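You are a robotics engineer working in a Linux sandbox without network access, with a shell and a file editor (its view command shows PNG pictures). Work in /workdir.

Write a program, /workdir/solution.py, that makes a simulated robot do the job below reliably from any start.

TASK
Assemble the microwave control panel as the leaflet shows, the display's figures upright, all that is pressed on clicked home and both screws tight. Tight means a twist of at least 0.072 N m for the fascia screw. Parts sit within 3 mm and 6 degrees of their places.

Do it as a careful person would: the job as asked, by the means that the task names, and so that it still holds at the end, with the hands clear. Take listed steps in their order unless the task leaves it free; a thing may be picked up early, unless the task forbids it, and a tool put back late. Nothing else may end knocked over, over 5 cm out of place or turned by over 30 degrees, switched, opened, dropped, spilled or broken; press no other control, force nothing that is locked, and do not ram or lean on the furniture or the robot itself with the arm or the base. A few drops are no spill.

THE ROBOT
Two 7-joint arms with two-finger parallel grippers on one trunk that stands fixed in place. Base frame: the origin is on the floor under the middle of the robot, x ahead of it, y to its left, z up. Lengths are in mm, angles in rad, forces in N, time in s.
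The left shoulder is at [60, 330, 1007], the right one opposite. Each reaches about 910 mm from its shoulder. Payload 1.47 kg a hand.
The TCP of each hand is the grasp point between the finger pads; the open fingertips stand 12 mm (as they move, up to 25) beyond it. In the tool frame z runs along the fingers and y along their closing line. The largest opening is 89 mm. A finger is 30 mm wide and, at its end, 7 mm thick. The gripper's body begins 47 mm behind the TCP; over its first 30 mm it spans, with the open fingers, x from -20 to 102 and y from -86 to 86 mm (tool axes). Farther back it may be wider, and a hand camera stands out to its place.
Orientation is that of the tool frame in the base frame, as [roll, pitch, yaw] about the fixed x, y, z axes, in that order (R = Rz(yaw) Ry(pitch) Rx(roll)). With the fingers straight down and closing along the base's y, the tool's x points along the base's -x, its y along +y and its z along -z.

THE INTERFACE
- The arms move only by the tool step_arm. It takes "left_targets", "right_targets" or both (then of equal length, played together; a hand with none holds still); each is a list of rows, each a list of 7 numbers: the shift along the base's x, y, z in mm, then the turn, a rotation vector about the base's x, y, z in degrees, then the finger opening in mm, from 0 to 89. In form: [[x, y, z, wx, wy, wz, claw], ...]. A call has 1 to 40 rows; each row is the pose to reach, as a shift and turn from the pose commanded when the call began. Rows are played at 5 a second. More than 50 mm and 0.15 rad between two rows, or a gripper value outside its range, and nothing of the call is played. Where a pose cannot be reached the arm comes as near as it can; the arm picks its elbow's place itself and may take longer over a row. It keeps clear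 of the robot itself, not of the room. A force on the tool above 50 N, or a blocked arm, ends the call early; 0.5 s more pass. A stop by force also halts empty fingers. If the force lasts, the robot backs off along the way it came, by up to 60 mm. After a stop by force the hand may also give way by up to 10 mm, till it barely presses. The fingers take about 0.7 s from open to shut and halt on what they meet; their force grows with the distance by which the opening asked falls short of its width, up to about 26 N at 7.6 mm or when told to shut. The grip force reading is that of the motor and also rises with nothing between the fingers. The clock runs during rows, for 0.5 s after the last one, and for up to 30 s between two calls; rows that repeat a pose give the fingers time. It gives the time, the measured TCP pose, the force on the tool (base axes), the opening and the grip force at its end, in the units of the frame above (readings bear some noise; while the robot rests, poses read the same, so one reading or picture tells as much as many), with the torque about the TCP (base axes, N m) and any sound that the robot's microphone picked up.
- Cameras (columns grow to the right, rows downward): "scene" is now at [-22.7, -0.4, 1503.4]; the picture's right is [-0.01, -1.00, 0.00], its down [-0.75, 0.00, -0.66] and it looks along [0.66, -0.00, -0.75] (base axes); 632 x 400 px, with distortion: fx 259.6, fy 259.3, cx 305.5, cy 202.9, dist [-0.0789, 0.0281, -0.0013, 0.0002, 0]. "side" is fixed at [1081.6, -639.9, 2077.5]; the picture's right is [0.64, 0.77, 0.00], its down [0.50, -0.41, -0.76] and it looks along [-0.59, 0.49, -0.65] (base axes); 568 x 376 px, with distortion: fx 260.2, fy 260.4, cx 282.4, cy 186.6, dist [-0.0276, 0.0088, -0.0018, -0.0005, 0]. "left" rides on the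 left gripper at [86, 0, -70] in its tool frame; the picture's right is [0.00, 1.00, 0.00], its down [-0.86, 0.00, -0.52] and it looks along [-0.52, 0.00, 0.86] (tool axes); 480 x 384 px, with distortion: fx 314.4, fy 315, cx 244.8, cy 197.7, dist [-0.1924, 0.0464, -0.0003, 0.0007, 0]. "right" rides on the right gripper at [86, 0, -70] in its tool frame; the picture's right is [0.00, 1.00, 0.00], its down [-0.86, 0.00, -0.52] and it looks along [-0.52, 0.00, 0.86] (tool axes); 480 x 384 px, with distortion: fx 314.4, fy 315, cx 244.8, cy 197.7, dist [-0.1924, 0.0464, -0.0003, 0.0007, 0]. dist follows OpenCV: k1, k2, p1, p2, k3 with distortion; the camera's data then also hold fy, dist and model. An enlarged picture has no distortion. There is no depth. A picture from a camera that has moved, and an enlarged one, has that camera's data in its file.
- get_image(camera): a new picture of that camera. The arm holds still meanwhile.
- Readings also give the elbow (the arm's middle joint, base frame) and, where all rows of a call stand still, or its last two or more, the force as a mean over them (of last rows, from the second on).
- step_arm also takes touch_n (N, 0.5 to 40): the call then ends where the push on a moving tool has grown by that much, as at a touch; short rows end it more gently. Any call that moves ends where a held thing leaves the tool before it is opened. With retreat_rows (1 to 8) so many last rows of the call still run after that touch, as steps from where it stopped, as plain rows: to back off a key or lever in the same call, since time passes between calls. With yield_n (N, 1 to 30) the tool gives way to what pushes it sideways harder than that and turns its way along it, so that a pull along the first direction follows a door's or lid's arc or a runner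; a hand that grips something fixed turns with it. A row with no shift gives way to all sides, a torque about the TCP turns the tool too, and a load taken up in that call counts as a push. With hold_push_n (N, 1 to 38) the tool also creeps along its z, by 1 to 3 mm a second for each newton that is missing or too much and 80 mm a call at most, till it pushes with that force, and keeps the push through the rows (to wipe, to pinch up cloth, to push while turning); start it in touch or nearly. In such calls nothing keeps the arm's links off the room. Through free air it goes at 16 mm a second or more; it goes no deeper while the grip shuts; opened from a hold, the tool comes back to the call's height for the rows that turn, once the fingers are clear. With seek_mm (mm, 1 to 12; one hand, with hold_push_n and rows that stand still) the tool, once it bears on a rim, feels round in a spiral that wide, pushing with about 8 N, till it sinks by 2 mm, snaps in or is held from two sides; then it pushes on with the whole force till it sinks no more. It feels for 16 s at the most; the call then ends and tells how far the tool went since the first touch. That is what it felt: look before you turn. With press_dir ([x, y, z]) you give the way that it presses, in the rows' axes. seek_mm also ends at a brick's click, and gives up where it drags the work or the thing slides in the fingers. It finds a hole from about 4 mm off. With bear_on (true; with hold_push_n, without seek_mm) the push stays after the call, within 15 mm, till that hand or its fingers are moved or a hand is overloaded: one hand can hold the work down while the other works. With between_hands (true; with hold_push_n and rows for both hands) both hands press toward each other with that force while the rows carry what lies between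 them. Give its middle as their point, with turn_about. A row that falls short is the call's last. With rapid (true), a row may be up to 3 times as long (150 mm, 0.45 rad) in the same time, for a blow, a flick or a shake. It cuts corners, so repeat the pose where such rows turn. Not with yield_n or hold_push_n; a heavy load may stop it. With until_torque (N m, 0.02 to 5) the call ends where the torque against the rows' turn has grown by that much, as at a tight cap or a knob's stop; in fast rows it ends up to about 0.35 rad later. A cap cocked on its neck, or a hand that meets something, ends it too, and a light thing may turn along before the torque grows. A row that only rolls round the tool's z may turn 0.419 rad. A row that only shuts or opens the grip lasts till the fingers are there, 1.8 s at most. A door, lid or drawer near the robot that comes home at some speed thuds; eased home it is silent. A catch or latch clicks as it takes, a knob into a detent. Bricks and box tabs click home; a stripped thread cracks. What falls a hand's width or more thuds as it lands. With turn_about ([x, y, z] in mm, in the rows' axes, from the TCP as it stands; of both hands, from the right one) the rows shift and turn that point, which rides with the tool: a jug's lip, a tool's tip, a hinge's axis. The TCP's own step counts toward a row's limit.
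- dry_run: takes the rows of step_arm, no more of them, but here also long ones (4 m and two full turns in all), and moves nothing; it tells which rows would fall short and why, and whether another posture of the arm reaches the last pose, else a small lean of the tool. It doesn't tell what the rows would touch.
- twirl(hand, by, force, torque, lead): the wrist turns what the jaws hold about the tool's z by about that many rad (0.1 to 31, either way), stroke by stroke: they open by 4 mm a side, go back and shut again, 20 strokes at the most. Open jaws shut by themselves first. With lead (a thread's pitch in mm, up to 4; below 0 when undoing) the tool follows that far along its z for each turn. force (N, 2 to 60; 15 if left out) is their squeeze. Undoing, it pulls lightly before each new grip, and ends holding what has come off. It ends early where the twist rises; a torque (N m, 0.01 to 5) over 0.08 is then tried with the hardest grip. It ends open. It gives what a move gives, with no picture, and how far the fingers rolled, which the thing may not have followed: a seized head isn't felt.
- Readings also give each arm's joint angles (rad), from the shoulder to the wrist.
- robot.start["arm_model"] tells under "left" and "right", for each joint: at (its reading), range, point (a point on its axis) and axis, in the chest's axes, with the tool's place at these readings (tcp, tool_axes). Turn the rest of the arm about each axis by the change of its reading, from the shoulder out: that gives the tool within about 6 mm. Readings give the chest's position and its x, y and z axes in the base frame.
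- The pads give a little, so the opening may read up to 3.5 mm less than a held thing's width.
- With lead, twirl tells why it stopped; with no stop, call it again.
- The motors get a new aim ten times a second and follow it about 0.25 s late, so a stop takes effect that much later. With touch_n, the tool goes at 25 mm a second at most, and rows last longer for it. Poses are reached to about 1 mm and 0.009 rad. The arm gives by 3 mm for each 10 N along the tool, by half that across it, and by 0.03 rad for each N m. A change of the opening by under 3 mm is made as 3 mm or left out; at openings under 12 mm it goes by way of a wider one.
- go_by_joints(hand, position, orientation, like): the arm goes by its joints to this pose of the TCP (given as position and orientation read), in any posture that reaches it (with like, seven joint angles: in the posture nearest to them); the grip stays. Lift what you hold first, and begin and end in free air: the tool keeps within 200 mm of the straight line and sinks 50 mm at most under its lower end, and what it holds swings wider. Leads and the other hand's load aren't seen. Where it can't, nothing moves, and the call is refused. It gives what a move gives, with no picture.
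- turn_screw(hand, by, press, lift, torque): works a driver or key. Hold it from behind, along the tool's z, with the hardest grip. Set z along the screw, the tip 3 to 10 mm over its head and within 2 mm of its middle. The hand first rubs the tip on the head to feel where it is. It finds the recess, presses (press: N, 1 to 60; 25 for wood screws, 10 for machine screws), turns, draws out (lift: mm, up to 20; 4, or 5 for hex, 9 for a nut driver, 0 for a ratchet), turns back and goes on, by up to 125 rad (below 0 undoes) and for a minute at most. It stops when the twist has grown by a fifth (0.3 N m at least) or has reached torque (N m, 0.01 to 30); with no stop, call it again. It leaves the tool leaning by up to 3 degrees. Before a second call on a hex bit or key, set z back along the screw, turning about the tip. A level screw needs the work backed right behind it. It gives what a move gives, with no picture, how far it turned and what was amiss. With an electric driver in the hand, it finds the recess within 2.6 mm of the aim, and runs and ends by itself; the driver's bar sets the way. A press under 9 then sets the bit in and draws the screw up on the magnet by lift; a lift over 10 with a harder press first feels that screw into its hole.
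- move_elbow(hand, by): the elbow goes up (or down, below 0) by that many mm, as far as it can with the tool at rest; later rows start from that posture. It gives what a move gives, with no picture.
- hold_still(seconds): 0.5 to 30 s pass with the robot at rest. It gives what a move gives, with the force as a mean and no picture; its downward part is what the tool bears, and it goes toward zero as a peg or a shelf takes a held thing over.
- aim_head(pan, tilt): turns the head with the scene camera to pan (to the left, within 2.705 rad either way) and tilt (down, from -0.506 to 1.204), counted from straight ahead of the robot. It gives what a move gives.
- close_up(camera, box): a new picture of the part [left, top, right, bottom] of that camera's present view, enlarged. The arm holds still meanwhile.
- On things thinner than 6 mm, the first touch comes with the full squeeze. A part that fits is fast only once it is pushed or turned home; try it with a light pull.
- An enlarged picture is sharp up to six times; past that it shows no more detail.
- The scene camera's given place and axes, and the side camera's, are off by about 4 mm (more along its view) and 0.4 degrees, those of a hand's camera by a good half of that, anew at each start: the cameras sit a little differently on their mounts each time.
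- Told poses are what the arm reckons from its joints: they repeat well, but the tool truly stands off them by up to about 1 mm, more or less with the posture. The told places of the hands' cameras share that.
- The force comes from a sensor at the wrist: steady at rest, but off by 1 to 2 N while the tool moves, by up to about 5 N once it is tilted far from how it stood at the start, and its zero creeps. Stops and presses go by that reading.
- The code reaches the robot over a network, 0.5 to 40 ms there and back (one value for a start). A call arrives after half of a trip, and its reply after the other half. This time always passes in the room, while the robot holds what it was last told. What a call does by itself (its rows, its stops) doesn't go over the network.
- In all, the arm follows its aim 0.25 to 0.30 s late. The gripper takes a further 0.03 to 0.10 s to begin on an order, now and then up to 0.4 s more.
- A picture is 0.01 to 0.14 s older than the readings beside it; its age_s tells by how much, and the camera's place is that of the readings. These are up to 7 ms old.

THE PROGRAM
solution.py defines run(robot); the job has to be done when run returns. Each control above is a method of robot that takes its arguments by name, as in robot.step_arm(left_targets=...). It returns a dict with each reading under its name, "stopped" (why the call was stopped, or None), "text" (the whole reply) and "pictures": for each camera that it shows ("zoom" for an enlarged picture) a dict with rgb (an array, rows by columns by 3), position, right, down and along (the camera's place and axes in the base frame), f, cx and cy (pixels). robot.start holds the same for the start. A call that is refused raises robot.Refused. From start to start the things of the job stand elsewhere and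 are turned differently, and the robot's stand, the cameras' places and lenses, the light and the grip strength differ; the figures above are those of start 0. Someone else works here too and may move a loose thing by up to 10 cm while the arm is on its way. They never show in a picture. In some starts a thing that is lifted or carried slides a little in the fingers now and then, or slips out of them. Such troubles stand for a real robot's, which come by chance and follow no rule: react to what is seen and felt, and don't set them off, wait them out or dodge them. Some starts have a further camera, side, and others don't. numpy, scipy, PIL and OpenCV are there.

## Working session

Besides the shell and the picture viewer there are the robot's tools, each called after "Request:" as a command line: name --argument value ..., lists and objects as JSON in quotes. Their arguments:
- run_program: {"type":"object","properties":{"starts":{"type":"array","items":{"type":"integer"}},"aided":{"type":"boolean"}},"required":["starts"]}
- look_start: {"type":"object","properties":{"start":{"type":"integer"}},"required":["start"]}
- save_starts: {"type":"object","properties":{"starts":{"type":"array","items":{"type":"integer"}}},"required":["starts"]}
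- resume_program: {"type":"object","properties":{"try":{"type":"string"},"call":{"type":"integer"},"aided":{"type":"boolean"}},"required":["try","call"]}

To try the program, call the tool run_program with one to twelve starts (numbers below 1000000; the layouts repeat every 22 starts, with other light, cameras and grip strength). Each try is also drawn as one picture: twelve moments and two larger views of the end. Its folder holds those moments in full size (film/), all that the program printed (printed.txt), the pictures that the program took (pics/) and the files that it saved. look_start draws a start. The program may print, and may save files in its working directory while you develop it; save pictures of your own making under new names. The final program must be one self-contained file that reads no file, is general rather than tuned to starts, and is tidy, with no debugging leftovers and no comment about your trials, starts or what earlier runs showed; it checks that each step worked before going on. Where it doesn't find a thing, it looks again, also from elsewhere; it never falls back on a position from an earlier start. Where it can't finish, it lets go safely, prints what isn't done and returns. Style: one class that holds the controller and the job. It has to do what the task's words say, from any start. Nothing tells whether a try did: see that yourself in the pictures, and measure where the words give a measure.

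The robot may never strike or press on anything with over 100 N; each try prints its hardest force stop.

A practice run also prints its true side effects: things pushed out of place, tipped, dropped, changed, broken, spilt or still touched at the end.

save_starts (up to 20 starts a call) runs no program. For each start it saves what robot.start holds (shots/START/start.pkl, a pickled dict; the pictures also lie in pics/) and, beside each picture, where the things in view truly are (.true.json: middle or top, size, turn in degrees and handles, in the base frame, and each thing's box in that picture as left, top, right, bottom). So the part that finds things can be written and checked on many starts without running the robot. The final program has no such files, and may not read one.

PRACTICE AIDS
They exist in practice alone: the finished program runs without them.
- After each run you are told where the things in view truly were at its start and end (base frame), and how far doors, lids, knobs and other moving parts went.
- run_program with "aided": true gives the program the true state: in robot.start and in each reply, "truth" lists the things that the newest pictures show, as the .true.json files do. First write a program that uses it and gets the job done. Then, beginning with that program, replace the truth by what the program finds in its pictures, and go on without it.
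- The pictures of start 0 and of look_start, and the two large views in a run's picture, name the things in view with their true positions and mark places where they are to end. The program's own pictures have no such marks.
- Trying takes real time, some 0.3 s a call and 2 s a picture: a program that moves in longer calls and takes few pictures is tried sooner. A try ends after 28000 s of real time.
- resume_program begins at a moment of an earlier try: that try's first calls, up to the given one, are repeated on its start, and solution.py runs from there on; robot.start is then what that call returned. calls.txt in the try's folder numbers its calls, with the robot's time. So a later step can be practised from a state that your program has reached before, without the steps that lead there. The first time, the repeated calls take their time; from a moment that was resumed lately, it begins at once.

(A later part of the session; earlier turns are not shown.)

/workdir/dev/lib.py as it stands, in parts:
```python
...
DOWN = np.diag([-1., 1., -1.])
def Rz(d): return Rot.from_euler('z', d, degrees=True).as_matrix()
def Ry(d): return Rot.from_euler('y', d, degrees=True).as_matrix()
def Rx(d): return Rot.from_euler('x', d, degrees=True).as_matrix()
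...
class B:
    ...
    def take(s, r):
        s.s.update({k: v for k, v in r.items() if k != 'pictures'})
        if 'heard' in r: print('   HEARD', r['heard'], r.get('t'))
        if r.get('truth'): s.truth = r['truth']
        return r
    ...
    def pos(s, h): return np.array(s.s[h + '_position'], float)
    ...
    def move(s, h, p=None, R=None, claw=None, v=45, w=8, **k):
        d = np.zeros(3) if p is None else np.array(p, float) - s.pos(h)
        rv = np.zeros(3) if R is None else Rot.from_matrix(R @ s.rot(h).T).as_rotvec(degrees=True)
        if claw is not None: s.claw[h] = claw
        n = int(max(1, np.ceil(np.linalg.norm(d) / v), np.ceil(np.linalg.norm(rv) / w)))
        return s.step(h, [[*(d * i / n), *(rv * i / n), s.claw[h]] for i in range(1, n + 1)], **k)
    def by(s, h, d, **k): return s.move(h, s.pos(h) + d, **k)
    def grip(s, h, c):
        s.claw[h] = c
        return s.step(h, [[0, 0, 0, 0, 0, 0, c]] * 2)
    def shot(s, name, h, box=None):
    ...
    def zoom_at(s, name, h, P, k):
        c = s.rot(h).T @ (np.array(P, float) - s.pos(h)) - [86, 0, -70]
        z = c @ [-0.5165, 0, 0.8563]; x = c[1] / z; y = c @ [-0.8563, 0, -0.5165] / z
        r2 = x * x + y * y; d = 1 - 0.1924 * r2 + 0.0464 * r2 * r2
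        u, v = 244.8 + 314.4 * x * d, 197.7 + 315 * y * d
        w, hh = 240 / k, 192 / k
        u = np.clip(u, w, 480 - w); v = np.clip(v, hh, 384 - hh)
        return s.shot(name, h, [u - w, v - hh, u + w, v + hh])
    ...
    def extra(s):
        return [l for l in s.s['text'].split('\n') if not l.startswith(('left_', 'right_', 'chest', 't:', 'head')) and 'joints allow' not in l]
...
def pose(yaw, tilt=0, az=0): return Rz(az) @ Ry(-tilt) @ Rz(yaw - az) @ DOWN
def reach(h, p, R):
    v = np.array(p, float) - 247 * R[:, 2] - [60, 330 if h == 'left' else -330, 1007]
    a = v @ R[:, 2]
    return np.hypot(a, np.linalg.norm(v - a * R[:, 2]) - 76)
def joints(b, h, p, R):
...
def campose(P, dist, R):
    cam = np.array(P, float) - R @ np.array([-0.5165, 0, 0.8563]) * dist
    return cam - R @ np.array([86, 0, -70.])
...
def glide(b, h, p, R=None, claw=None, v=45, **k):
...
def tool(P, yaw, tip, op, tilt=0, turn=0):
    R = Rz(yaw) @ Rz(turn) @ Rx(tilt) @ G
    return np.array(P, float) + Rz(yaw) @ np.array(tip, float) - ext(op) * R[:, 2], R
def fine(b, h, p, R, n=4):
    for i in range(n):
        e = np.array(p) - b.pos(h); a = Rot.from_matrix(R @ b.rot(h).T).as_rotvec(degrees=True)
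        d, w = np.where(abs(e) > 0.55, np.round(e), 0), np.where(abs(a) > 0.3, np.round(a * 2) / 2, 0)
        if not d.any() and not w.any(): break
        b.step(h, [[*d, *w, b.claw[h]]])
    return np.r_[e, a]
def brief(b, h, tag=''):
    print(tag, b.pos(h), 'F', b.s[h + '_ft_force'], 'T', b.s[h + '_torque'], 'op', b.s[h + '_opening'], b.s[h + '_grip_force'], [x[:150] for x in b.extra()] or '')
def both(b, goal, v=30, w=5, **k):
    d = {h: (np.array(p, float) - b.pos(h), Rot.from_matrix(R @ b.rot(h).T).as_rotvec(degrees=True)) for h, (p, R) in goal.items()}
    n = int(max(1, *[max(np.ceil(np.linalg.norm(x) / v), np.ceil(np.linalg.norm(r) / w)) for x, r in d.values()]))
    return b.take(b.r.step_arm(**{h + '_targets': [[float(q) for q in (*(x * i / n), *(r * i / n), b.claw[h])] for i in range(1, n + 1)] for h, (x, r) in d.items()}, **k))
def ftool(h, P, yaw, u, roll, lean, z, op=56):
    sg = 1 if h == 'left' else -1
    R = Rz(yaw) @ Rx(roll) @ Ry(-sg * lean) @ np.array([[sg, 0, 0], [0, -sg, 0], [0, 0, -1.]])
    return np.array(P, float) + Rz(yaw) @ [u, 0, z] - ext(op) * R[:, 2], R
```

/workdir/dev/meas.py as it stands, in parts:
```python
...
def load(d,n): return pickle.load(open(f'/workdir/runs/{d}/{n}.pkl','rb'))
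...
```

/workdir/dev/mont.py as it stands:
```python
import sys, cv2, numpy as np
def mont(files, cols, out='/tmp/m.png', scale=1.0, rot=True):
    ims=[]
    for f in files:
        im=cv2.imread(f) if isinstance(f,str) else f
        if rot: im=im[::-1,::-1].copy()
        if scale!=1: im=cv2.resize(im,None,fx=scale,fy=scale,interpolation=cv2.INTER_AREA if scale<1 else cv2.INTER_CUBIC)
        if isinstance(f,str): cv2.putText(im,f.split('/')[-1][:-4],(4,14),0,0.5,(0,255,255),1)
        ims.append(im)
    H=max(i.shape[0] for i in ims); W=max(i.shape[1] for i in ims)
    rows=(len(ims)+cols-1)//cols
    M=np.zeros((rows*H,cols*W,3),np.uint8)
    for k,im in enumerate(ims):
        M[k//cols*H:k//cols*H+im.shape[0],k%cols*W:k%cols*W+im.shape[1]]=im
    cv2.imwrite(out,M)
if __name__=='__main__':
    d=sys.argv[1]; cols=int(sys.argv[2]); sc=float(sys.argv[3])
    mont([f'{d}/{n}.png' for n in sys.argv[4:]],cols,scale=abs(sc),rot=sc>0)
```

View /tmp/m.png

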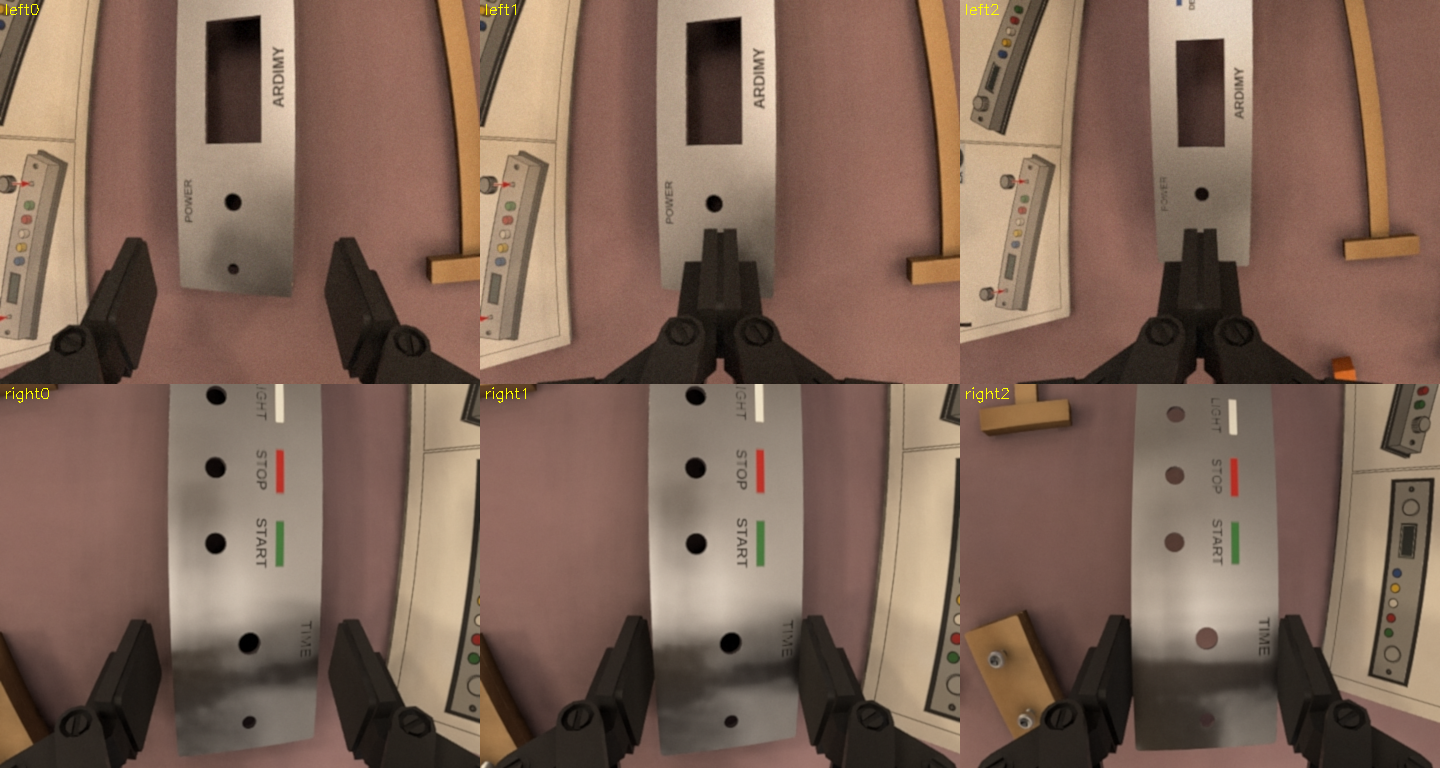

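```bash
cd /workdir; cat > /tmp/a.py <<'E'
exec(open('/workdir/dev/lib.py').read())
import json,glob
L={}
for s in range(11):
  seen={}
  for f in glob.glob(f'/workdir/shots/{s}/pics/*.true.json'):
    d=json.load(open(f))
    for t in (d if isinstance(d,list) else d.get('things',d)): seen[(t['name'],tuple(t['centre']))]=t
  L[s]=list(seen.values())
  f=[t for t in L[s] if t['name']=='panel fascia']
  if not f: continue
  f=f[0]; P=[*f['centre'][:2],741]; out=[]
  for lean in (25,35,45):
    out.append([min(r for r in range(40) if reach(h,*ftool(h,P,f['yaw'],u,r,lean,17))<641) for h,u in (('left',-150),('right',150))])
  mid=[min([r for r in range(60) if reach(h,*ftool(h,P,f['yaw'],0,r,45,17))<641] or [99]) for h in ('left','right')]
  b=[t for t in L[s] if 'board' in t['name']]
  print(s,P,f['yaw'],out,mid,b and (b[0]['centre'],b[0]['yaw']))
pickle.dump(L,open('/tmp/L.pkl','wb'))
E
python3 /tmp/a.py
```

```text
0 [818.0, 6.0, 741] -93.0 [[15, 8], [17, 8], [21, 9]] [24, 19] ([741.0, 29.0, 768.0], -89.0)
1 [822.0, 78.0, 741] -94.0 [[16, 11], [20, 10], [26, 10]] [22, 31] ([740.0, 50.0, 768.0], -90.0)
2 [824.0, -54.0, 741] -93.0 [[19, 9], [20, 9], [24, 11]] [35, 16] ([718.0, 21.0, 768.0], -87.0)
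3 [832.0, -16.0, 741] -86.0 [[11, 20], [11, 22], [12, 28]] [25, 30] ([749.0, 17.0, 768.0], -89.0)
4 [830.0, 46.0, 741] -89.0 [[13, 18], [14, 19], [17, 22]] [21, 34] ([707.0, 88.0, 768.0], -91.0)Traceback (most recent call last):
  File "/tmp/a.py", line 14, in <module>
    out.append([min(r for r in range(40) if reach(h,*ftool(h,P,f['yaw'],u,r,lean,17))<641) for h,u in (('left',-150),('right',150))])
                ~~~^^^^^^^^^^^^^^^^^^^^^^^^^^^^^^^^^^^^^^^^^^^^^^^^^^^^^^^^^^^^^^^^^^^^^^^
ValueError: min() iterable argument is empty
```

```bash
cd /workdir; cat >> dev/lib.py <<'E'
def etool(h, P, yaw, gap, roll, lean, z):
    sg = 1 if h == 'left' else -1
    R = Rz(yaw) @ Rx(roll) @ Ry(-sg * lean) @ G
    return np.array(P, float) + Rz(yaw) @ [-sg * (170 + gap), 0, z] - 24.2 * R[:, 2] - sg * 7 * R[:, 1], R
E
cat > /tmp/a.py <<'E'
exec(open('/workdir/dev/lib.py').read())
import json,glob
L={}
for s in range(11):
  seen={}
  for f in glob.glob(f'/workdir/shots/{s}/pics/*.true.json'):
    d=json.load(open(f))
    for t in (d if isinstance(d,list) else d.get('things',d)): seen[(t['name'],tuple(t['centre']))]=t
  L[s]=list(seen.values())
  f=[t for t in L[s] if t['name']=='panel fascia']
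  if not f: continue
  f=f[0]; P=[*f['centre'][:2],741]; out=[]
  for lean in (10,20,30):
    out.append([min([r for r in range(50) if reach(h,*etool(h,P,f['yaw'],0,r,lean,14))<638] or [99]) for h,u in (('left',-150),('right',150))])
  o2=[]
  for lean in (10,20,30):
    o2.append([min([r for r in range(50) if reach(h,*ftool(h,P,f['yaw'],u,r,lean,17))<643] or [99]) for h,u in (('left',-155),('right',155))])
  print(s,P,f['yaw'],out,o2)
pickle.dump(L,open('/tmp/L.pkl','wb'))
E
python3 /tmp/a.py
cat > dev/e11.py <<'E'
def run(robot):
    b = B(robot); HS = ('left', 'right')
    F = {'left': ([825.14, -54.83, 741.35], -93.21), 'right': ([826.05, -52.48, 742.35], -93.07)}
    H = {'left': ([600.83, 32.08, 753.8], -97.11), 'right': ([601.28, 33.06, 754.1], -96.96)}
    roll = {'left': 22, 'right': 14}; lean = 20
    T = lambda h, W, gap, dz=0: etool(h, W[h][0], W[h][1], gap, roll[h], lean, 13 + dz)
    b.by('left', [0, 100, 80])
    for h in HS[::-1]:
        p, R = T(h, F, 8, 50); print(reach(h, p, R))
        joints(b, h, p, R); b.grip(h, 0); print(fine(b, h, p, R), b.s[h + '_joint angles'])
        b.move(h, *T(h, F, 8), v=10, touch_n=4); brief(b, h, 'down')
    for h in HS: b.shot(h + '0', h)
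    for g in (2, 0, -1, -2):
        both(b, {h: T(h, F, g) for h in HS}, v=2)
        for h in HS: brief(b, h, g)
    both(b, {h: T(h, F, -2, 65) for h in HS}, v=10)
    for h in HS: brief(b, h, 'up'); b.shot(h + '1', h)
    both(b, {h: T(h, H, -2, 52) for h in HS}, v=15)
    for h in HS: brief(b, h, 'over'); b.shot(h + '2', h); print(b.s[h + '_joint angles'])
    both(b, {h: T(h, H, -2, 31) for h in HS}, v=5)
    for h in HS: brief(b, h, 'hover'); b.shot(h + '3', h)
    both(b, {h: T(h, H, -2, -3) for h in HS}, v=2, touch_n=5)
    for h in HS: brief(b, h, 'touch'); print(T(h, H, -2)[0]); b.shot(h + '4', h)
E
cat dev/lib.py dev/e11.py > solution.py
```

```text
0 [818.0, 6.0, 741] -93.0 [[15, 10], [15, 8], [17, 8]] [[14, 10], [14, 8], [15, 7]]
1 [822.0, 78.0, 741] -94.0 [[15, 14], [17, 11], [20, 10]] [[14, 15], [15, 12], [17, 10]]
2 [824.0, -54.0, 741] -93.0 [[19, 10], [19, 9], [20, 9]] [[19, 9], [18, 8], [18, 8]]
3 [832.0, -16.0, 741] -86.0 [[13, 19], [11, 20], [11, 22]] [[13, 18], [11, 18], [10, 20]]
4 [830.0, 46.0, 741] -89.0 [[13, 18], [13, 17], [14, 18]] [[12, 18], [12, 17], [12, 17]]
5 [837.0, -9.0, 741] -98.0 [[25, 9], [27, 7], [31, 6]] [[24, 10], [25, 7], [28, 6]]
6 [826.0, 84.0, 741] -94.0 [[16, 15], [18, 13], [21, 11]] [[15, 16], [16, 13], [18, 11]]
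7 [811.0, 82.0, 741] -89.0 [[8, 16], [8, 14], [9, 14]] [[7, 16], [7, 14], [8, 13]]
8 [815.0, 54.0, 741] -93.0 [[13, 11], [14, 9], [16, 8]] [[12, 12], [12, 9], [14, 8]]
9 [830.0, -18.0, 741] -86.0 [[12, 18], [11, 19], [10, 22]] [[13, 17], [11, 18], [9, 20]]
10 [817.0, 25.0, 741] -88.0 [[9, 15], [9, 14], [9, 15]] [[9, 15], [8, 14], [8, 14]]
```

Request:
resume_program --try "010_start2" --call 130 --aided true

```text
start 2: the program ran to its end; ended at 172 s after 28 calls; force stops 0; side effects: cp fascia is still touched; picture: runs/015_start2/film.png
truly, at the start (base frame, mm): panel housing middle [600.0, 32.0, 759.0], turned -97.0 degrees; panel circuit board middle [718.0, 21.0, 768.0], turned -87.0 degrees; panel fascia middle [824.0, -54.0, 755.0], turned -93.0 degrees; display module middle [612.0, 343.0, 751.0], turned -100.0 degrees; plug-in relay middle [732.0, 205.0, 748.0], turned -79.0 degrees; plug-in relay middle [568.0, 387.0, 748.0], turned -124.0 degrees; buzzer middle [678.0, 403.0, 747.0], turned -108.0 degrees; blue panel button middle [549.0, -196.0, 746.0], turned -95.0 degrees; yellow panel button middle [611.0, -200.0, 746.0], turned -116.0 degrees; white panel button middle [664.0, -299.0, 746.0], turned -104.0 degrees; red panel button middle [653.0, -212.0, 746.0], turned -93.0 degrees; green panel button middle [592.0, -274.0, 746.0], turned -109.0 degrees; panel knob middle [676.0, 345.0, 748.0], turned -118.0 degrees; panel knob middle [744.0, 299.0, 748.0], turned -100.0 degrees; fascia screw middle [704.0, -194.0, 757.0], turned -75.0 degrees; fascia screw middle [713.0, -229.0, 757.0], turned -75.0 degrees
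truly, at the end (base frame, mm): panel housing middle [600.0, 32.0, 759.0], turned -97.0 degrees; panel circuit board middle [600.0, 32.0, 774.0], turned -97.0 degrees; panel fascia middle [600.0, 33.0, 767.0], turned -97.0 degrees; display module middle [609.0, 101.0, 769.0], turned -97.0 degrees; plug-in relay middle [732.0, 205.0, 748.0], turned -79.0 degrees; blue panel button middle [549.0, -196.0, 746.0], turned -95.0 degrees; yellow panel button middle [611.0, -200.0, 746.0], turned -116.0 degrees; red panel button middle [653.0, -212.0, 746.0], turned -93.0 degrees; panel knob middle [676.0, 345.0, 748.0], turned -118.0 degrees; panel knob middle [744.0, 299.0, 748.0], turned -100.0 degrees; fascia screw block middle [708.0, -211.0, 748.0], turned -75.0 degrees; board rest middle [718.0, 21.0, 745.0], turned -87.0 degrees; purple screwdriver middle [626.0, -387.0, 755.0], turned 22.0 degrees
617.1257204989279
[ 0.41  0.01 -0.11  0.2   0.08 -0.16] [-0.04, 1.012, 0.138, 1.025, 0.279, 0.862, -0.131]
down [ 811.  -244.6  775.7] F [0.5, 0.0, 0.8] T [-0.05, 0.1, 0.0] op 0.0 22.5 
623.7251986645579
[ 0.43 -0.35  0.51  0.03  0.11  0.01] [0.099, 1.084, 0.166, 0.965, 0.258, 0.707, -0.141]
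down [827.9 138.1 773.3] F [-0.8, 0.0, 0.8] T [0.05, -0.07, 0.04] op 0.0 23.1 
2 [828.2 133.1 774. ] F [0.3, 3.2, 1.4] T [-0.01, -0.11, 0.04] op 0.0 22.7 
2 [ 811.6 -240.4  774.6] F [0.6, -2.7, 1.2] T [-0.05, 0.04, -0.03] op 0.0 22.9 
0 [828.2 133.1 774. ] F [-2.4, 6.6, 2.1] T [-0.01, -0.12, 0.01] op 0.0 23.1 
0 [ 811.6 -240.2  774.8] F [-0.2, -6.0, 1.0] T [-0.11, 0.05, -0.03] op 0.0 22.2 
-1 [828.9 133.2 773.8] F [-2.4, 9.8, 2.9] T [0.07, -0.07, 0.03] op 0.0 22.8 
-1 [ 811.3 -240.2  774.8] F [-0.3, -9.9, 0.1] T [-0.17, 0.06, -0.05] op 0.0 22.9 
-2 [829.1 133.1 773.8] F [-2.6, 15.3, 4.3] T [0.05, -0.13, 0.04] op 0.0 22.3 
-2 [ 811.6 -240.1  774.8] F [-1.0, -15.2, 0.4] T [-0.2, 0.09, -0.04] op 0.0 22.8 
up [827.8 133.7 832.8] F [0.1, 19.0, -1.0] T [0.22, -0.09, 0.1] op 0.0 22.4 
up [ 811.6 -239.4  839.7] F [-0.5, -18.9, 0.0] T [-0.24, 0.08, -0.06] op 0.0 22.3 ['taken']
over [618.6 220.6 841.2] F [2.3, 28.0, -0.3] T [0.34, -0.11, 0.12] op 0.0 22.2 
[-0.295, 0.36, 0.457, 2.149, 0.59, 0.346, -0.586]
over [ 574.7 -151.   836.3] F [-3.1, -28.4, -0.4] T [-0.36, 0.06, -0.09] op 0.0 22.4 ['taken']
[0.033, 0.281, 0.284, 2.238, 0.51, 0.311, -0.079]
hover [616.4 219.9 816.6] F [2.8, 33.4, -0.4] T [0.36, -0.16, 0.14] op 0.0 22.1 
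hover [ 575.1 -151.5  817.7] F [-3.4, -33.1, 0.2] T [-0.45, 0.14, -0.1] op 0.0 22.6 ['taken']
touch [616.9 218.9 785.8] F [-1.2, 1.3, 1.0] T [0.02, -0.12, 0.05] op 0.0 22.6 ["stopped in row 18 (right hand): the force on the tool changed by as much as was asked; the commanded pose now lies on the row's line, as far along as "]
[615.9  214.47 785.66]
touch [ 574.  -152.9  786.5] F [-0.5, -1.8, 1.4] T [-0.05, 0.06, -0.01] op 0.0 22.9 ['taken']
[ 574.24 -147.85  786.84]
```

```bash
cd /workdir; python3 dev/mont.py runs/015_start2 3 -1 left0 left1 left3 right0 right1 right3 left2 left4 right4
```

```text
(no output)
```

View /tmp/m.png

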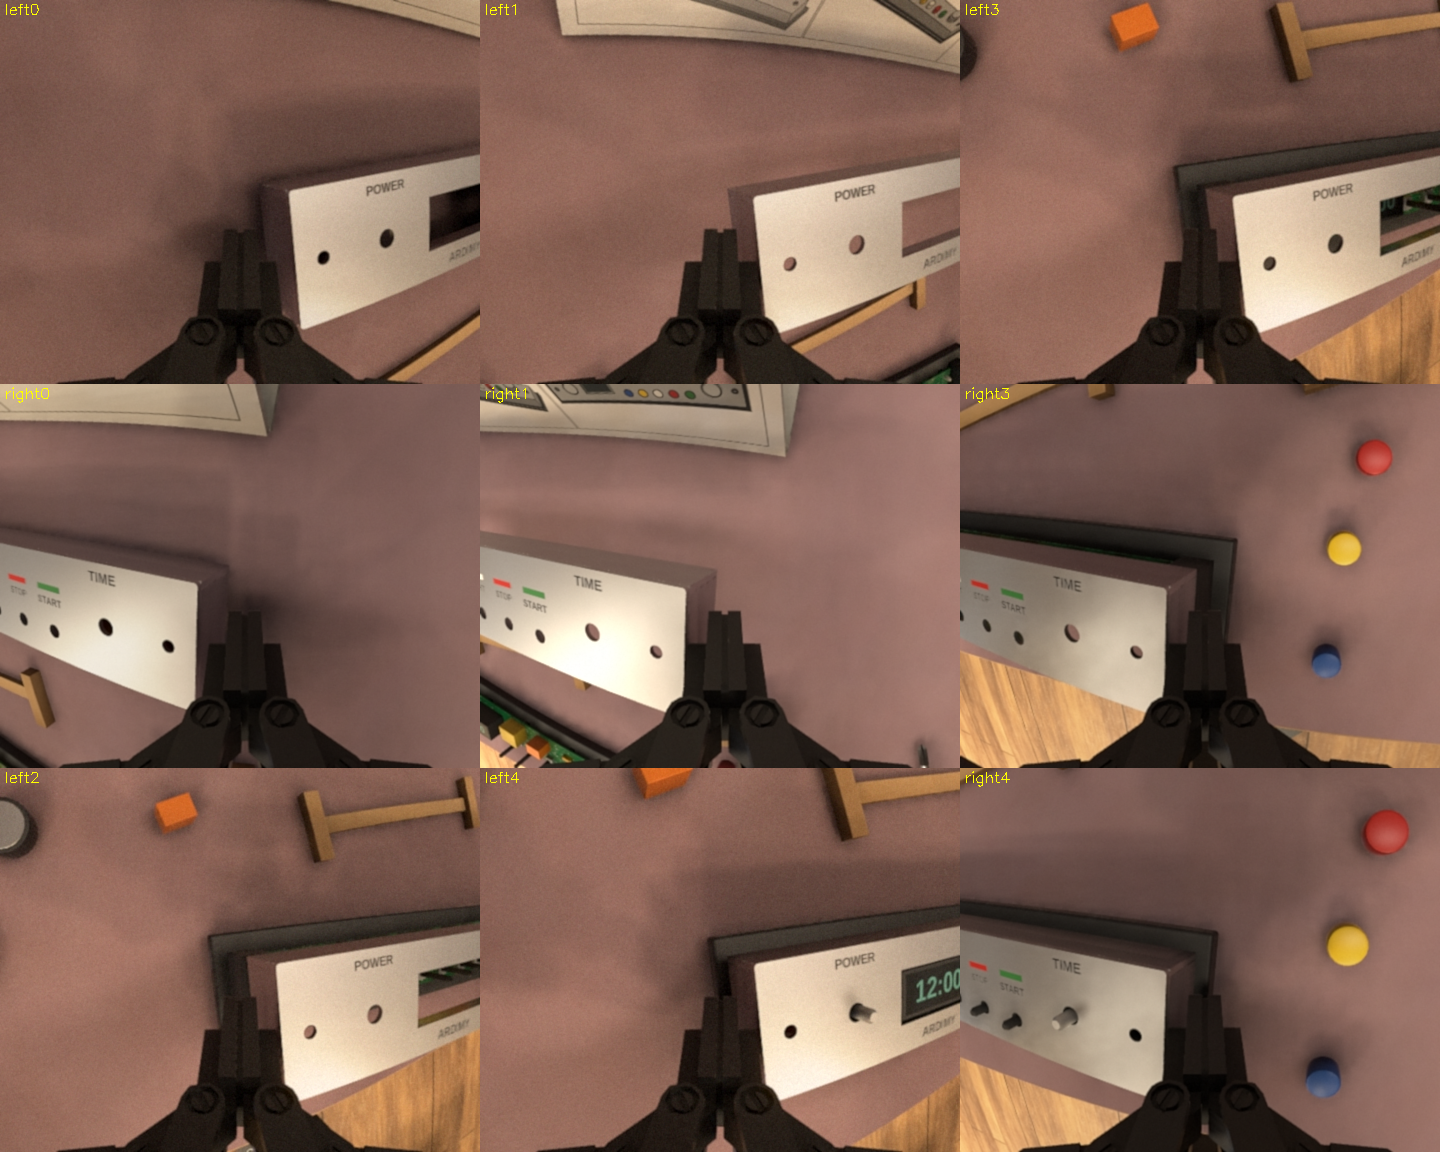

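```bash
cd /workdir; tail -2 runs/015_start2/calls.txt; grep -n "stopped in row" runs/015_start2/printed.txt | head -2
cat > dev/e12.py <<'E'
def run(robot):
    b = B(robot); h = 'right'; b.claw = {'left': 0, 'right': 0}
    print(robot.start['text'][:900])
    b.by('left', [0, 15, 5]); b.by('right', [0, -15, 5]); b.by('left', [0, 20, 80]); b.by('right', [0, -20, 80])
    joints(b, 'left', campose([590, -125, 790], 330, pose(100, 28, -70)), pose(100, 28, -70))
    K = [709.98, -210.74, 741.3]; H = [601.28, 33.06, 743.65]
    p, R = tool(K, -75.27, [18, 0, 21.8], 9, 0, 90)
    joints(b, h, p + [0, 0, 60], R); b.grip(h, 20); b.move(h, p + [0, 0, 15], R); print(fine(b, h, p + [0, 0, 15], R))
    b.zoom_at('s0', h, p - [0, 0, 25], 4)
    b.by(h, [0, 0, -15], v=5, touch_n=4); brief(b, h, 'down'); print(p)
    b.zoom_at('s1', h, p - [0, 0, 25], 6)
    b.grip(h, 0); brief(b, h, 'grip')
    b.zoom_at('s2', h, p - [0, 0, 25], 6)
    b.by(h, [0, 0, 5], v=2); brief(b, h, 'up')
    b.by(h, [0, 0, 55], v=15); brief(b, h, 'up')
    b.zoom_at('s3', h, b.pos(h) - [0, 0, 28], 6)
    q, S = tool(H, -96.96, [158, 0, 39 + 14], 9, 0, 90)
    glide(b, h, q + [0, 0, 30], S); b.move(h, q + [0, 0, 4], S, v=10); print(fine(b, h, q + [0, 0, 4], S))
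    b.zoom_at('s4', h, b.pos(h) - [0, 0, 32], 6); b.zoom_at('s4l', 'left', b.pos(h) - [0, 0, 32], 6)
    b.by(h, [0, 0, -14], v=1, touch_n=3); brief(b, h, 'touch'); print(q)
    b.zoom_at('s5', h, b.pos(h) - [0, 0, 32], 6); b.zoom_at('s5l', 'left', b.pos(h) - [0, 0, 32], 6)
E
cat dev/lib.py dev/e12.py > solution.py
```

```text
157 172.0 s get_image
158 172.0 s get_image
23:touch [616.9 218.9 785.8] F [-1.2, 1.3, 1.0] T [0.02, -0.12, 0.05] op 0.0 22.6 ["stopped in row 18 (right hand): the force on the tool changed by as much as was asked; the commanded pose now lies on the row's line, as far along as "]
```

Request:
resume_program --try "015_start2" --call 158 --aided true

```text
start 2: the program crashed; ended at 194 s after 22 calls; force stops 0; side effects: cp screw1 is still touched; picture: runs/016_start2/film.png
truly, at the start (base frame, mm): panel housing middle [600.0, 32.0, 759.0], turned -97.0 degrees; panel circuit board middle [718.0, 21.0, 768.0], turned -87.0 degrees; panel fascia middle [824.0, -54.0, 755.0], turned -93.0 degrees; display module middle [612.0, 343.0, 751.0], turned -100.0 degrees; plug-in relay middle [732.0, 205.0, 748.0], turned -79.0 degrees; plug-in relay middle [568.0, 387.0, 748.0], turned -124.0 degrees; buzzer middle [678.0, 403.0, 747.0], turned -108.0 degrees; blue panel button middle [549.0, -196.0, 746.0], turned -95.0 degrees; yellow panel button middle [611.0, -200.0, 746.0], turned -116.0 degrees; white panel button middle [664.0, -299.0, 746.0], turned -104.0 degrees; red panel button middle [653.0, -212.0, 746.0], turned -93.0 degrees; green panel button middle [592.0, -274.0, 746.0], turned -109.0 degrees; panel knob middle [676.0, 345.0, 748.0], turned -118.0 degrees; panel knob middle [744.0, 299.0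, 748.0], turned -100.0 degrees; fascia screw middle [704.0, -194.0, 757.0], turned -75.0 degrees; fascia screw middle [713.0, -229.0, 757.0], turned -75.0 degrees
truly, at the end (base frame, mm): panel housing middle [600.0, 32.0, 759.0], turned -97.0 degrees; panel circuit board middle [600.0, 32.0, 774.0], turned -97.0 degrees; panel fascia middle [600.0, 33.0, 767.0], turned -97.0 degrees; display module middle [609.0, 101.0, 769.0], turned -97.0 degrees; plug-in relay middle [732.0, 205.0, 748.0], turned -79.0 degrees; plug-in relay middle [607.0, 1.0, 767.0], turned -97.0 degrees; buzzer middle [599.0, -72.0, 765.0], turned -114.0 degrees; blue panel button middle [549.0, -196.0, 746.0], turned -95.0 degrees; yellow panel button middle [611.0, -200.0, 746.0], turned -116.0 degrees; red panel button middle [653.0, -212.0, 746.0], turned -93.0 degrees; green panel button middle [592.0, -274.0, 746.0], turned -109.0 degrees; panel knob middle [676.0, 345.0, 748.0], turned -118.0 degrees; panel knob middle [744.0, 299.0, 748.0], turned -100.0 degrees; fascia screw middle [704.0, -194.0, 757.0], turned -75.0 degrees; fascia screw middle [639.0, -170.0, 819.0], turned -88.0 degrees; fascia screw block middle [708.0, -211.0, 748.0], turned -75.0 degrees
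taken
[ 0.36  0.05  0.05  0.02 -0.09  0.05]
down [ 713.8 -228.5  787.4] F [0.1, 0.1, 0.5] T [-0.01, 0.02, 0.0] op 20.0 0.0 
[ 714.56 -228.15  787.75]
grip [ 713.8 -228.5  787.6] F [0.1, 0.1, 0.9] T [-0.02, 0.04, 0.0] op 8.7 28.4 
up [ 714.  -228.6  792.3] F [-0.1, 0.2, 0.3] T [-0.02, -0.01, 0.0] op 8.7 27.5 
up [ 714.  -228.7  847.6] F [0.0, 0.1, 0.2] T [-0.02, 0.0, -0.01] op 8.7 27.7 
Traceback (most recent call last):
  File "solution.py", line 182, in run
    glide(b, h, q + [0, 0, 30], S); b.move(h, q + [0, 0, 4], S, v=10); print(fine(b, h, q + [0, 0, 4], S))
                                                                             ~~~~^^^^^^^^^^^^^^^^^^^^^^^^
  File "solution.py", line 149, in fine
    b.step(h, [[*d, *w, b.claw[h]]])
    ~~~~~~^^^^^^^^^^^^^^^^^^^^^^^^^^
  File "solution.py", line 23, in step
    return s.take(s.r.step_arm(**{h + '_targets': [[float(v) for v in r] for r in rows]}, **k))
                  ~~~~~~~~~~~~^^^^^^^^^^^^^^^^^^^^^^^^^^^^^^^^^^^^^^^^^^^^^^^^^^^^^^^^^^^^^^^^
Refused: row 1 steps farther than a row can; nothing moved
```

```bash
cd /workdir; cat runs/016_start2/printed.txt | head -30; tail -8 runs/016_start2/calls.txt; python3 dev/mont.py runs/016_start2 2 -1 s0 s1 s2 s3
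```

```text
taken
[ 0.36  0.05  0.05  0.02 -0.09  0.05]
down [ 713.8 -228.5  787.4] F [0.1, 0.1, 0.5] T [-0.01, 0.02, 0.0] op 20.0 0.0 
[ 714.56 -228.15  787.75]
grip [ 713.8 -228.5  787.6] F [0.1, 0.1, 0.9] T [-0.02, 0.04, 0.0] op 8.7 28.4 
up [ 714.  -228.6  792.3] F [-0.1, 0.2, 0.3] T [-0.02, -0.01, 0.0] op 8.7 27.5 
up [ 714.  -228.7  847.6] F [0.0, 0.1, 0.2] T [-0.02, 0.0, -0.01] op 8.7 27.7 
Traceback (most recent call last):
  File "solution.py", line 182, in run
    glide(b, h, q + [0, 0, 30], S); b.move(h, q + [0, 0, 4], S, v=10); print(fine(b, h, q + [0, 0, 4], S))
                                                                             ~~~~^^^^^^^^^^^^^^^^^^^^^^^^
  File "solution.py", line 149, in fine
    b.step(h, [[*d, *w, b.claw[h]]])
    ~~~~~~^^^^^^^^^^^^^^^^^^^^^^^^^^
  File "solution.py", line 23, in step
    return s.take(s.r.step_arm(**{h + '_targets': [[float(v) for v in r] for r in rows]}, **k))
                  ~~~~~~~~~~~~^^^^^^^^^^^^^^^^^^^^^^^^^^^^^^^^^^^^^^^^^^^^^^^^^^^^^^^^^^^^^^^^
Refused: row 1 steps farther than a row can; nothing moved
172 186.8 s close_up
173 188.2 s step_arm
174 188.2 s close_up
175 189.4 s step_arm
176 190.7 s step_arm
177 190.8 s close_up
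178 192.9 s step_arm
179 193.7 s step_arm
```

View /tmp/m.png

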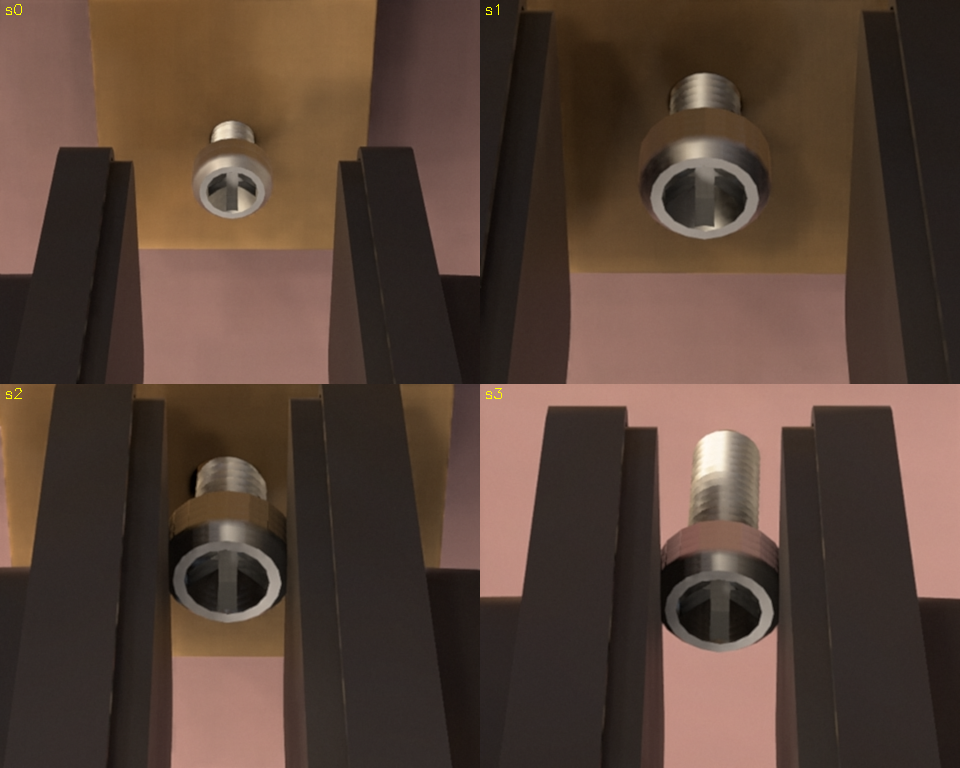

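View /workdir/runs/016_start2/film.png

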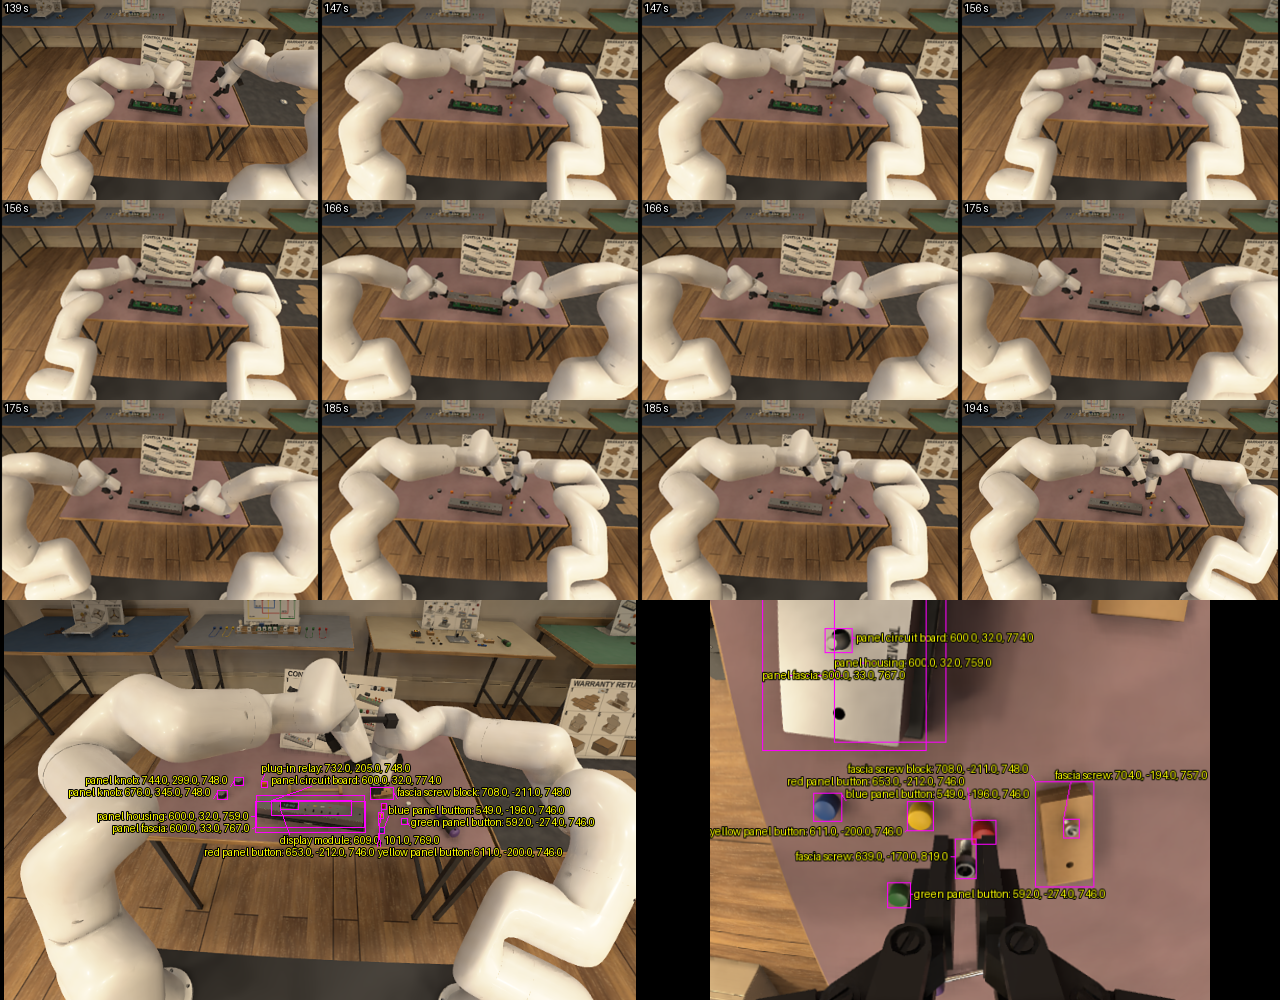

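```bash
cd /workdir; cat > dev/e13.py <<'E'
def run(robot):
    b = B(robot); h = 'right'; b.claw = {'left': 0, 'right': 0}
    V = pose(180, 0); V = Rz(-90) @ Ry(-75) @ Rz(180) @ DOWN
    joints(b, 'left', [600, 230, 880], V)
    H = [601.28, 33.06, 743.65]
    q, S = tool(H, -96.96, [158, 0, 39 + 14], 9, 0, 90)
    glide(b, h, q + [0, 0, 30], S); b.move(h, q + [0, 0, 4], S, v=10); print(fine(b, h, q + [0, 0, 4], S))
    b.zoom_at('s4', h, b.pos(h) - [0, 0, 32], 6); b.zoom_at('s4l', 'left', b.pos(h) - [0, 0, 32], 6)
    b.by(h, [0, 0, -14], v=1, touch_n=3); brief(b, h, 'touch'); print(q); print(b.extra())
    b.zoom_at('s5', h, b.pos(h) - [0, 0, 32], 6); b.zoom_at('s5l', 'left', b.pos(h) - [0, 0, 32], 6)
    for i in range(2):
        b.take(robot.twirl(hand=h, by=6.28, force=15, lead=0.8, torque=0.06)); print(b.extra()); brief(b, h, b.s['t'])
        b.zoom_at(f't{i}', h, b.pos(h) - [0, 0, 32], 6); b.zoom_at(f't{i}l', 'left', b.pos(h) - [0, 0, 32], 6)
E
cat dev/lib.py dev/e13.py > solution.py
```

```text
(no output)
```

Request:
resume_program --try "016_start2" --call 177 --aided true

```text
start 2: the program ran to its end; ended at 221 s after 14 calls; force stops 0; side effects: none; picture: runs/017_start2/film.png
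truly, at the start (base frame, mm): panel housing middle [600.0, 32.0, 759.0], turned -97.0 degrees; panel circuit board middle [718.0, 21.0, 768.0], turned -87.0 degrees; panel fascia middle [824.0, -54.0, 755.0], turned -93.0 degrees; display module middle [612.0, 343.0, 751.0], turned -100.0 degrees; plug-in relay middle [732.0, 205.0, 748.0], turned -79.0 degrees; plug-in relay middle [568.0, 387.0, 748.0], turned -124.0 degrees; buzzer middle [678.0, 403.0, 747.0], turned -108.0 degrees; blue panel button middle [549.0, -196.0, 746.0], turned -95.0 degrees; yellow panel button middle [611.0, -200.0, 746.0], turned -116.0 degrees; white panel button middle [664.0, -299.0, 746.0], turned -104.0 degrees; red panel button middle [653.0, -212.0, 746.0], turned -93.0 degrees; green panel button middle [592.0, -274.0, 746.0], turned -109.0 degrees; panel knob middle [676.0, 345.0, 748.0], turned -118.0 degrees; panel knob middle [744.0, 299.0, 748.0], turned -100.0 degrees; fascia screw middle [704.0, -194.0, 757.0], turned -75.0 degrees; fascia screw middle [713.0, -229.0, 757.0], turned -75.0 degrees
truly, at the end (base frame, mm): panel housing middle [600.0, 32.0, 759.0], turned -97.0 degrees; panel circuit board middle [600.0, 32.0, 774.0], turned -97.0 degrees; panel fascia middle [600.0, 33.0, 767.0], turned -97.0 degrees; display module middle [609.0, 101.0, 769.0], turned -97.0 degrees; plug-in relay middle [732.0, 205.0, 748.0], turned -79.0 degrees; blue panel button middle [549.0, -196.0, 746.0], turned -95.0 degrees; yellow panel button middle [611.0, -200.0, 746.0], turned -116.0 degrees; red panel button middle [653.0, -212.0, 746.0], turned -93.0 degrees; green panel button middle [592.0, -274.0, 746.0], turned -109.0 degrees; panel knob middle [676.0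, 345.0, 748.0], turned -118.0 degrees; panel knob middle [744.0, 299.0, 748.0], turned -100.0 degrees; fascia screw middle [704.0, -194.0, 757.0], turned -75.0 degrees; fascia screw middle [575.0, -126.0, 785.0], turned 69.0 degrees; fascia screw block middle [708.0, -211.0, 748.0], turned -75.0 degrees; board rest middle [718.0, 21.0, 745.0], turned -87.0 degrees; purple screwdriver middle [626.0, -387.0, 755.0], turned 22.0 degrees
[ 0.23  0.22  0.3  -0.1   0.1   0.25]
touch [ 583.1 -123.5  821.4] F [-0.1, 0.1, 1.0] T [-0.03, 0.01, 0.01] op 8.7 28.0 ["stopped in row 7 (right hand): the force on the tool changed by as much as was asked; the commanded pose now lies on the row's line, as far along as t"]
[ 582.13 -123.78  821.3 ]
["stopped in row 7 (right hand): the force on the tool changed by as much as was asked; the commanded pose now lies on the row's line, as far along as the tool got"]
['fingers rolled: 4.363', 'strokes: 2', 'stopped: the grip shut on nothing']
218.4 [ 583.3 -122.8  818.7] F [0.0, 0.1, 0.2] T [0.0, 0.0, 0.0] op 0.0 22.8 ['fingers rolled: 4.363', 'strokes: 2', 'stopped: the grip shut on nothing']
['fingers rolled: 0.0', 'strokes: 0', 'stopped: the jaws are shut, and hold nothing']
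220.6 [ 583.3 -122.8  818.7] F [-0.1, 0.2, 0.3] T [-0.03, -0.01, 0.0] op 0.0 22.8 ['fingers rolled: 0.0', 'strokes: 0', 'stopped: the jaws are shut, and hold nothing']
```

```bash
cd /workdir; tail -14 runs/017_start2/calls.txt; python3 dev/mont.py runs/017_start2 3 -1 s4 s5 t0 s4l s5l t0l
```

```text
178 193.4 s go_by_joints
179 194.9 s step_arm
180 196.1 s step_arm
181 196.1 s close_up
182 196.2 s close_up
183 198.2 s step_arm
184 198.2 s close_up
185 198.3 s close_up
186 218.4 s twirl
187 218.4 s close_up
188 218.5 s close_up
189 220.6 s twirl
190 220.6 s close_up
191 220.7 s close_up
```

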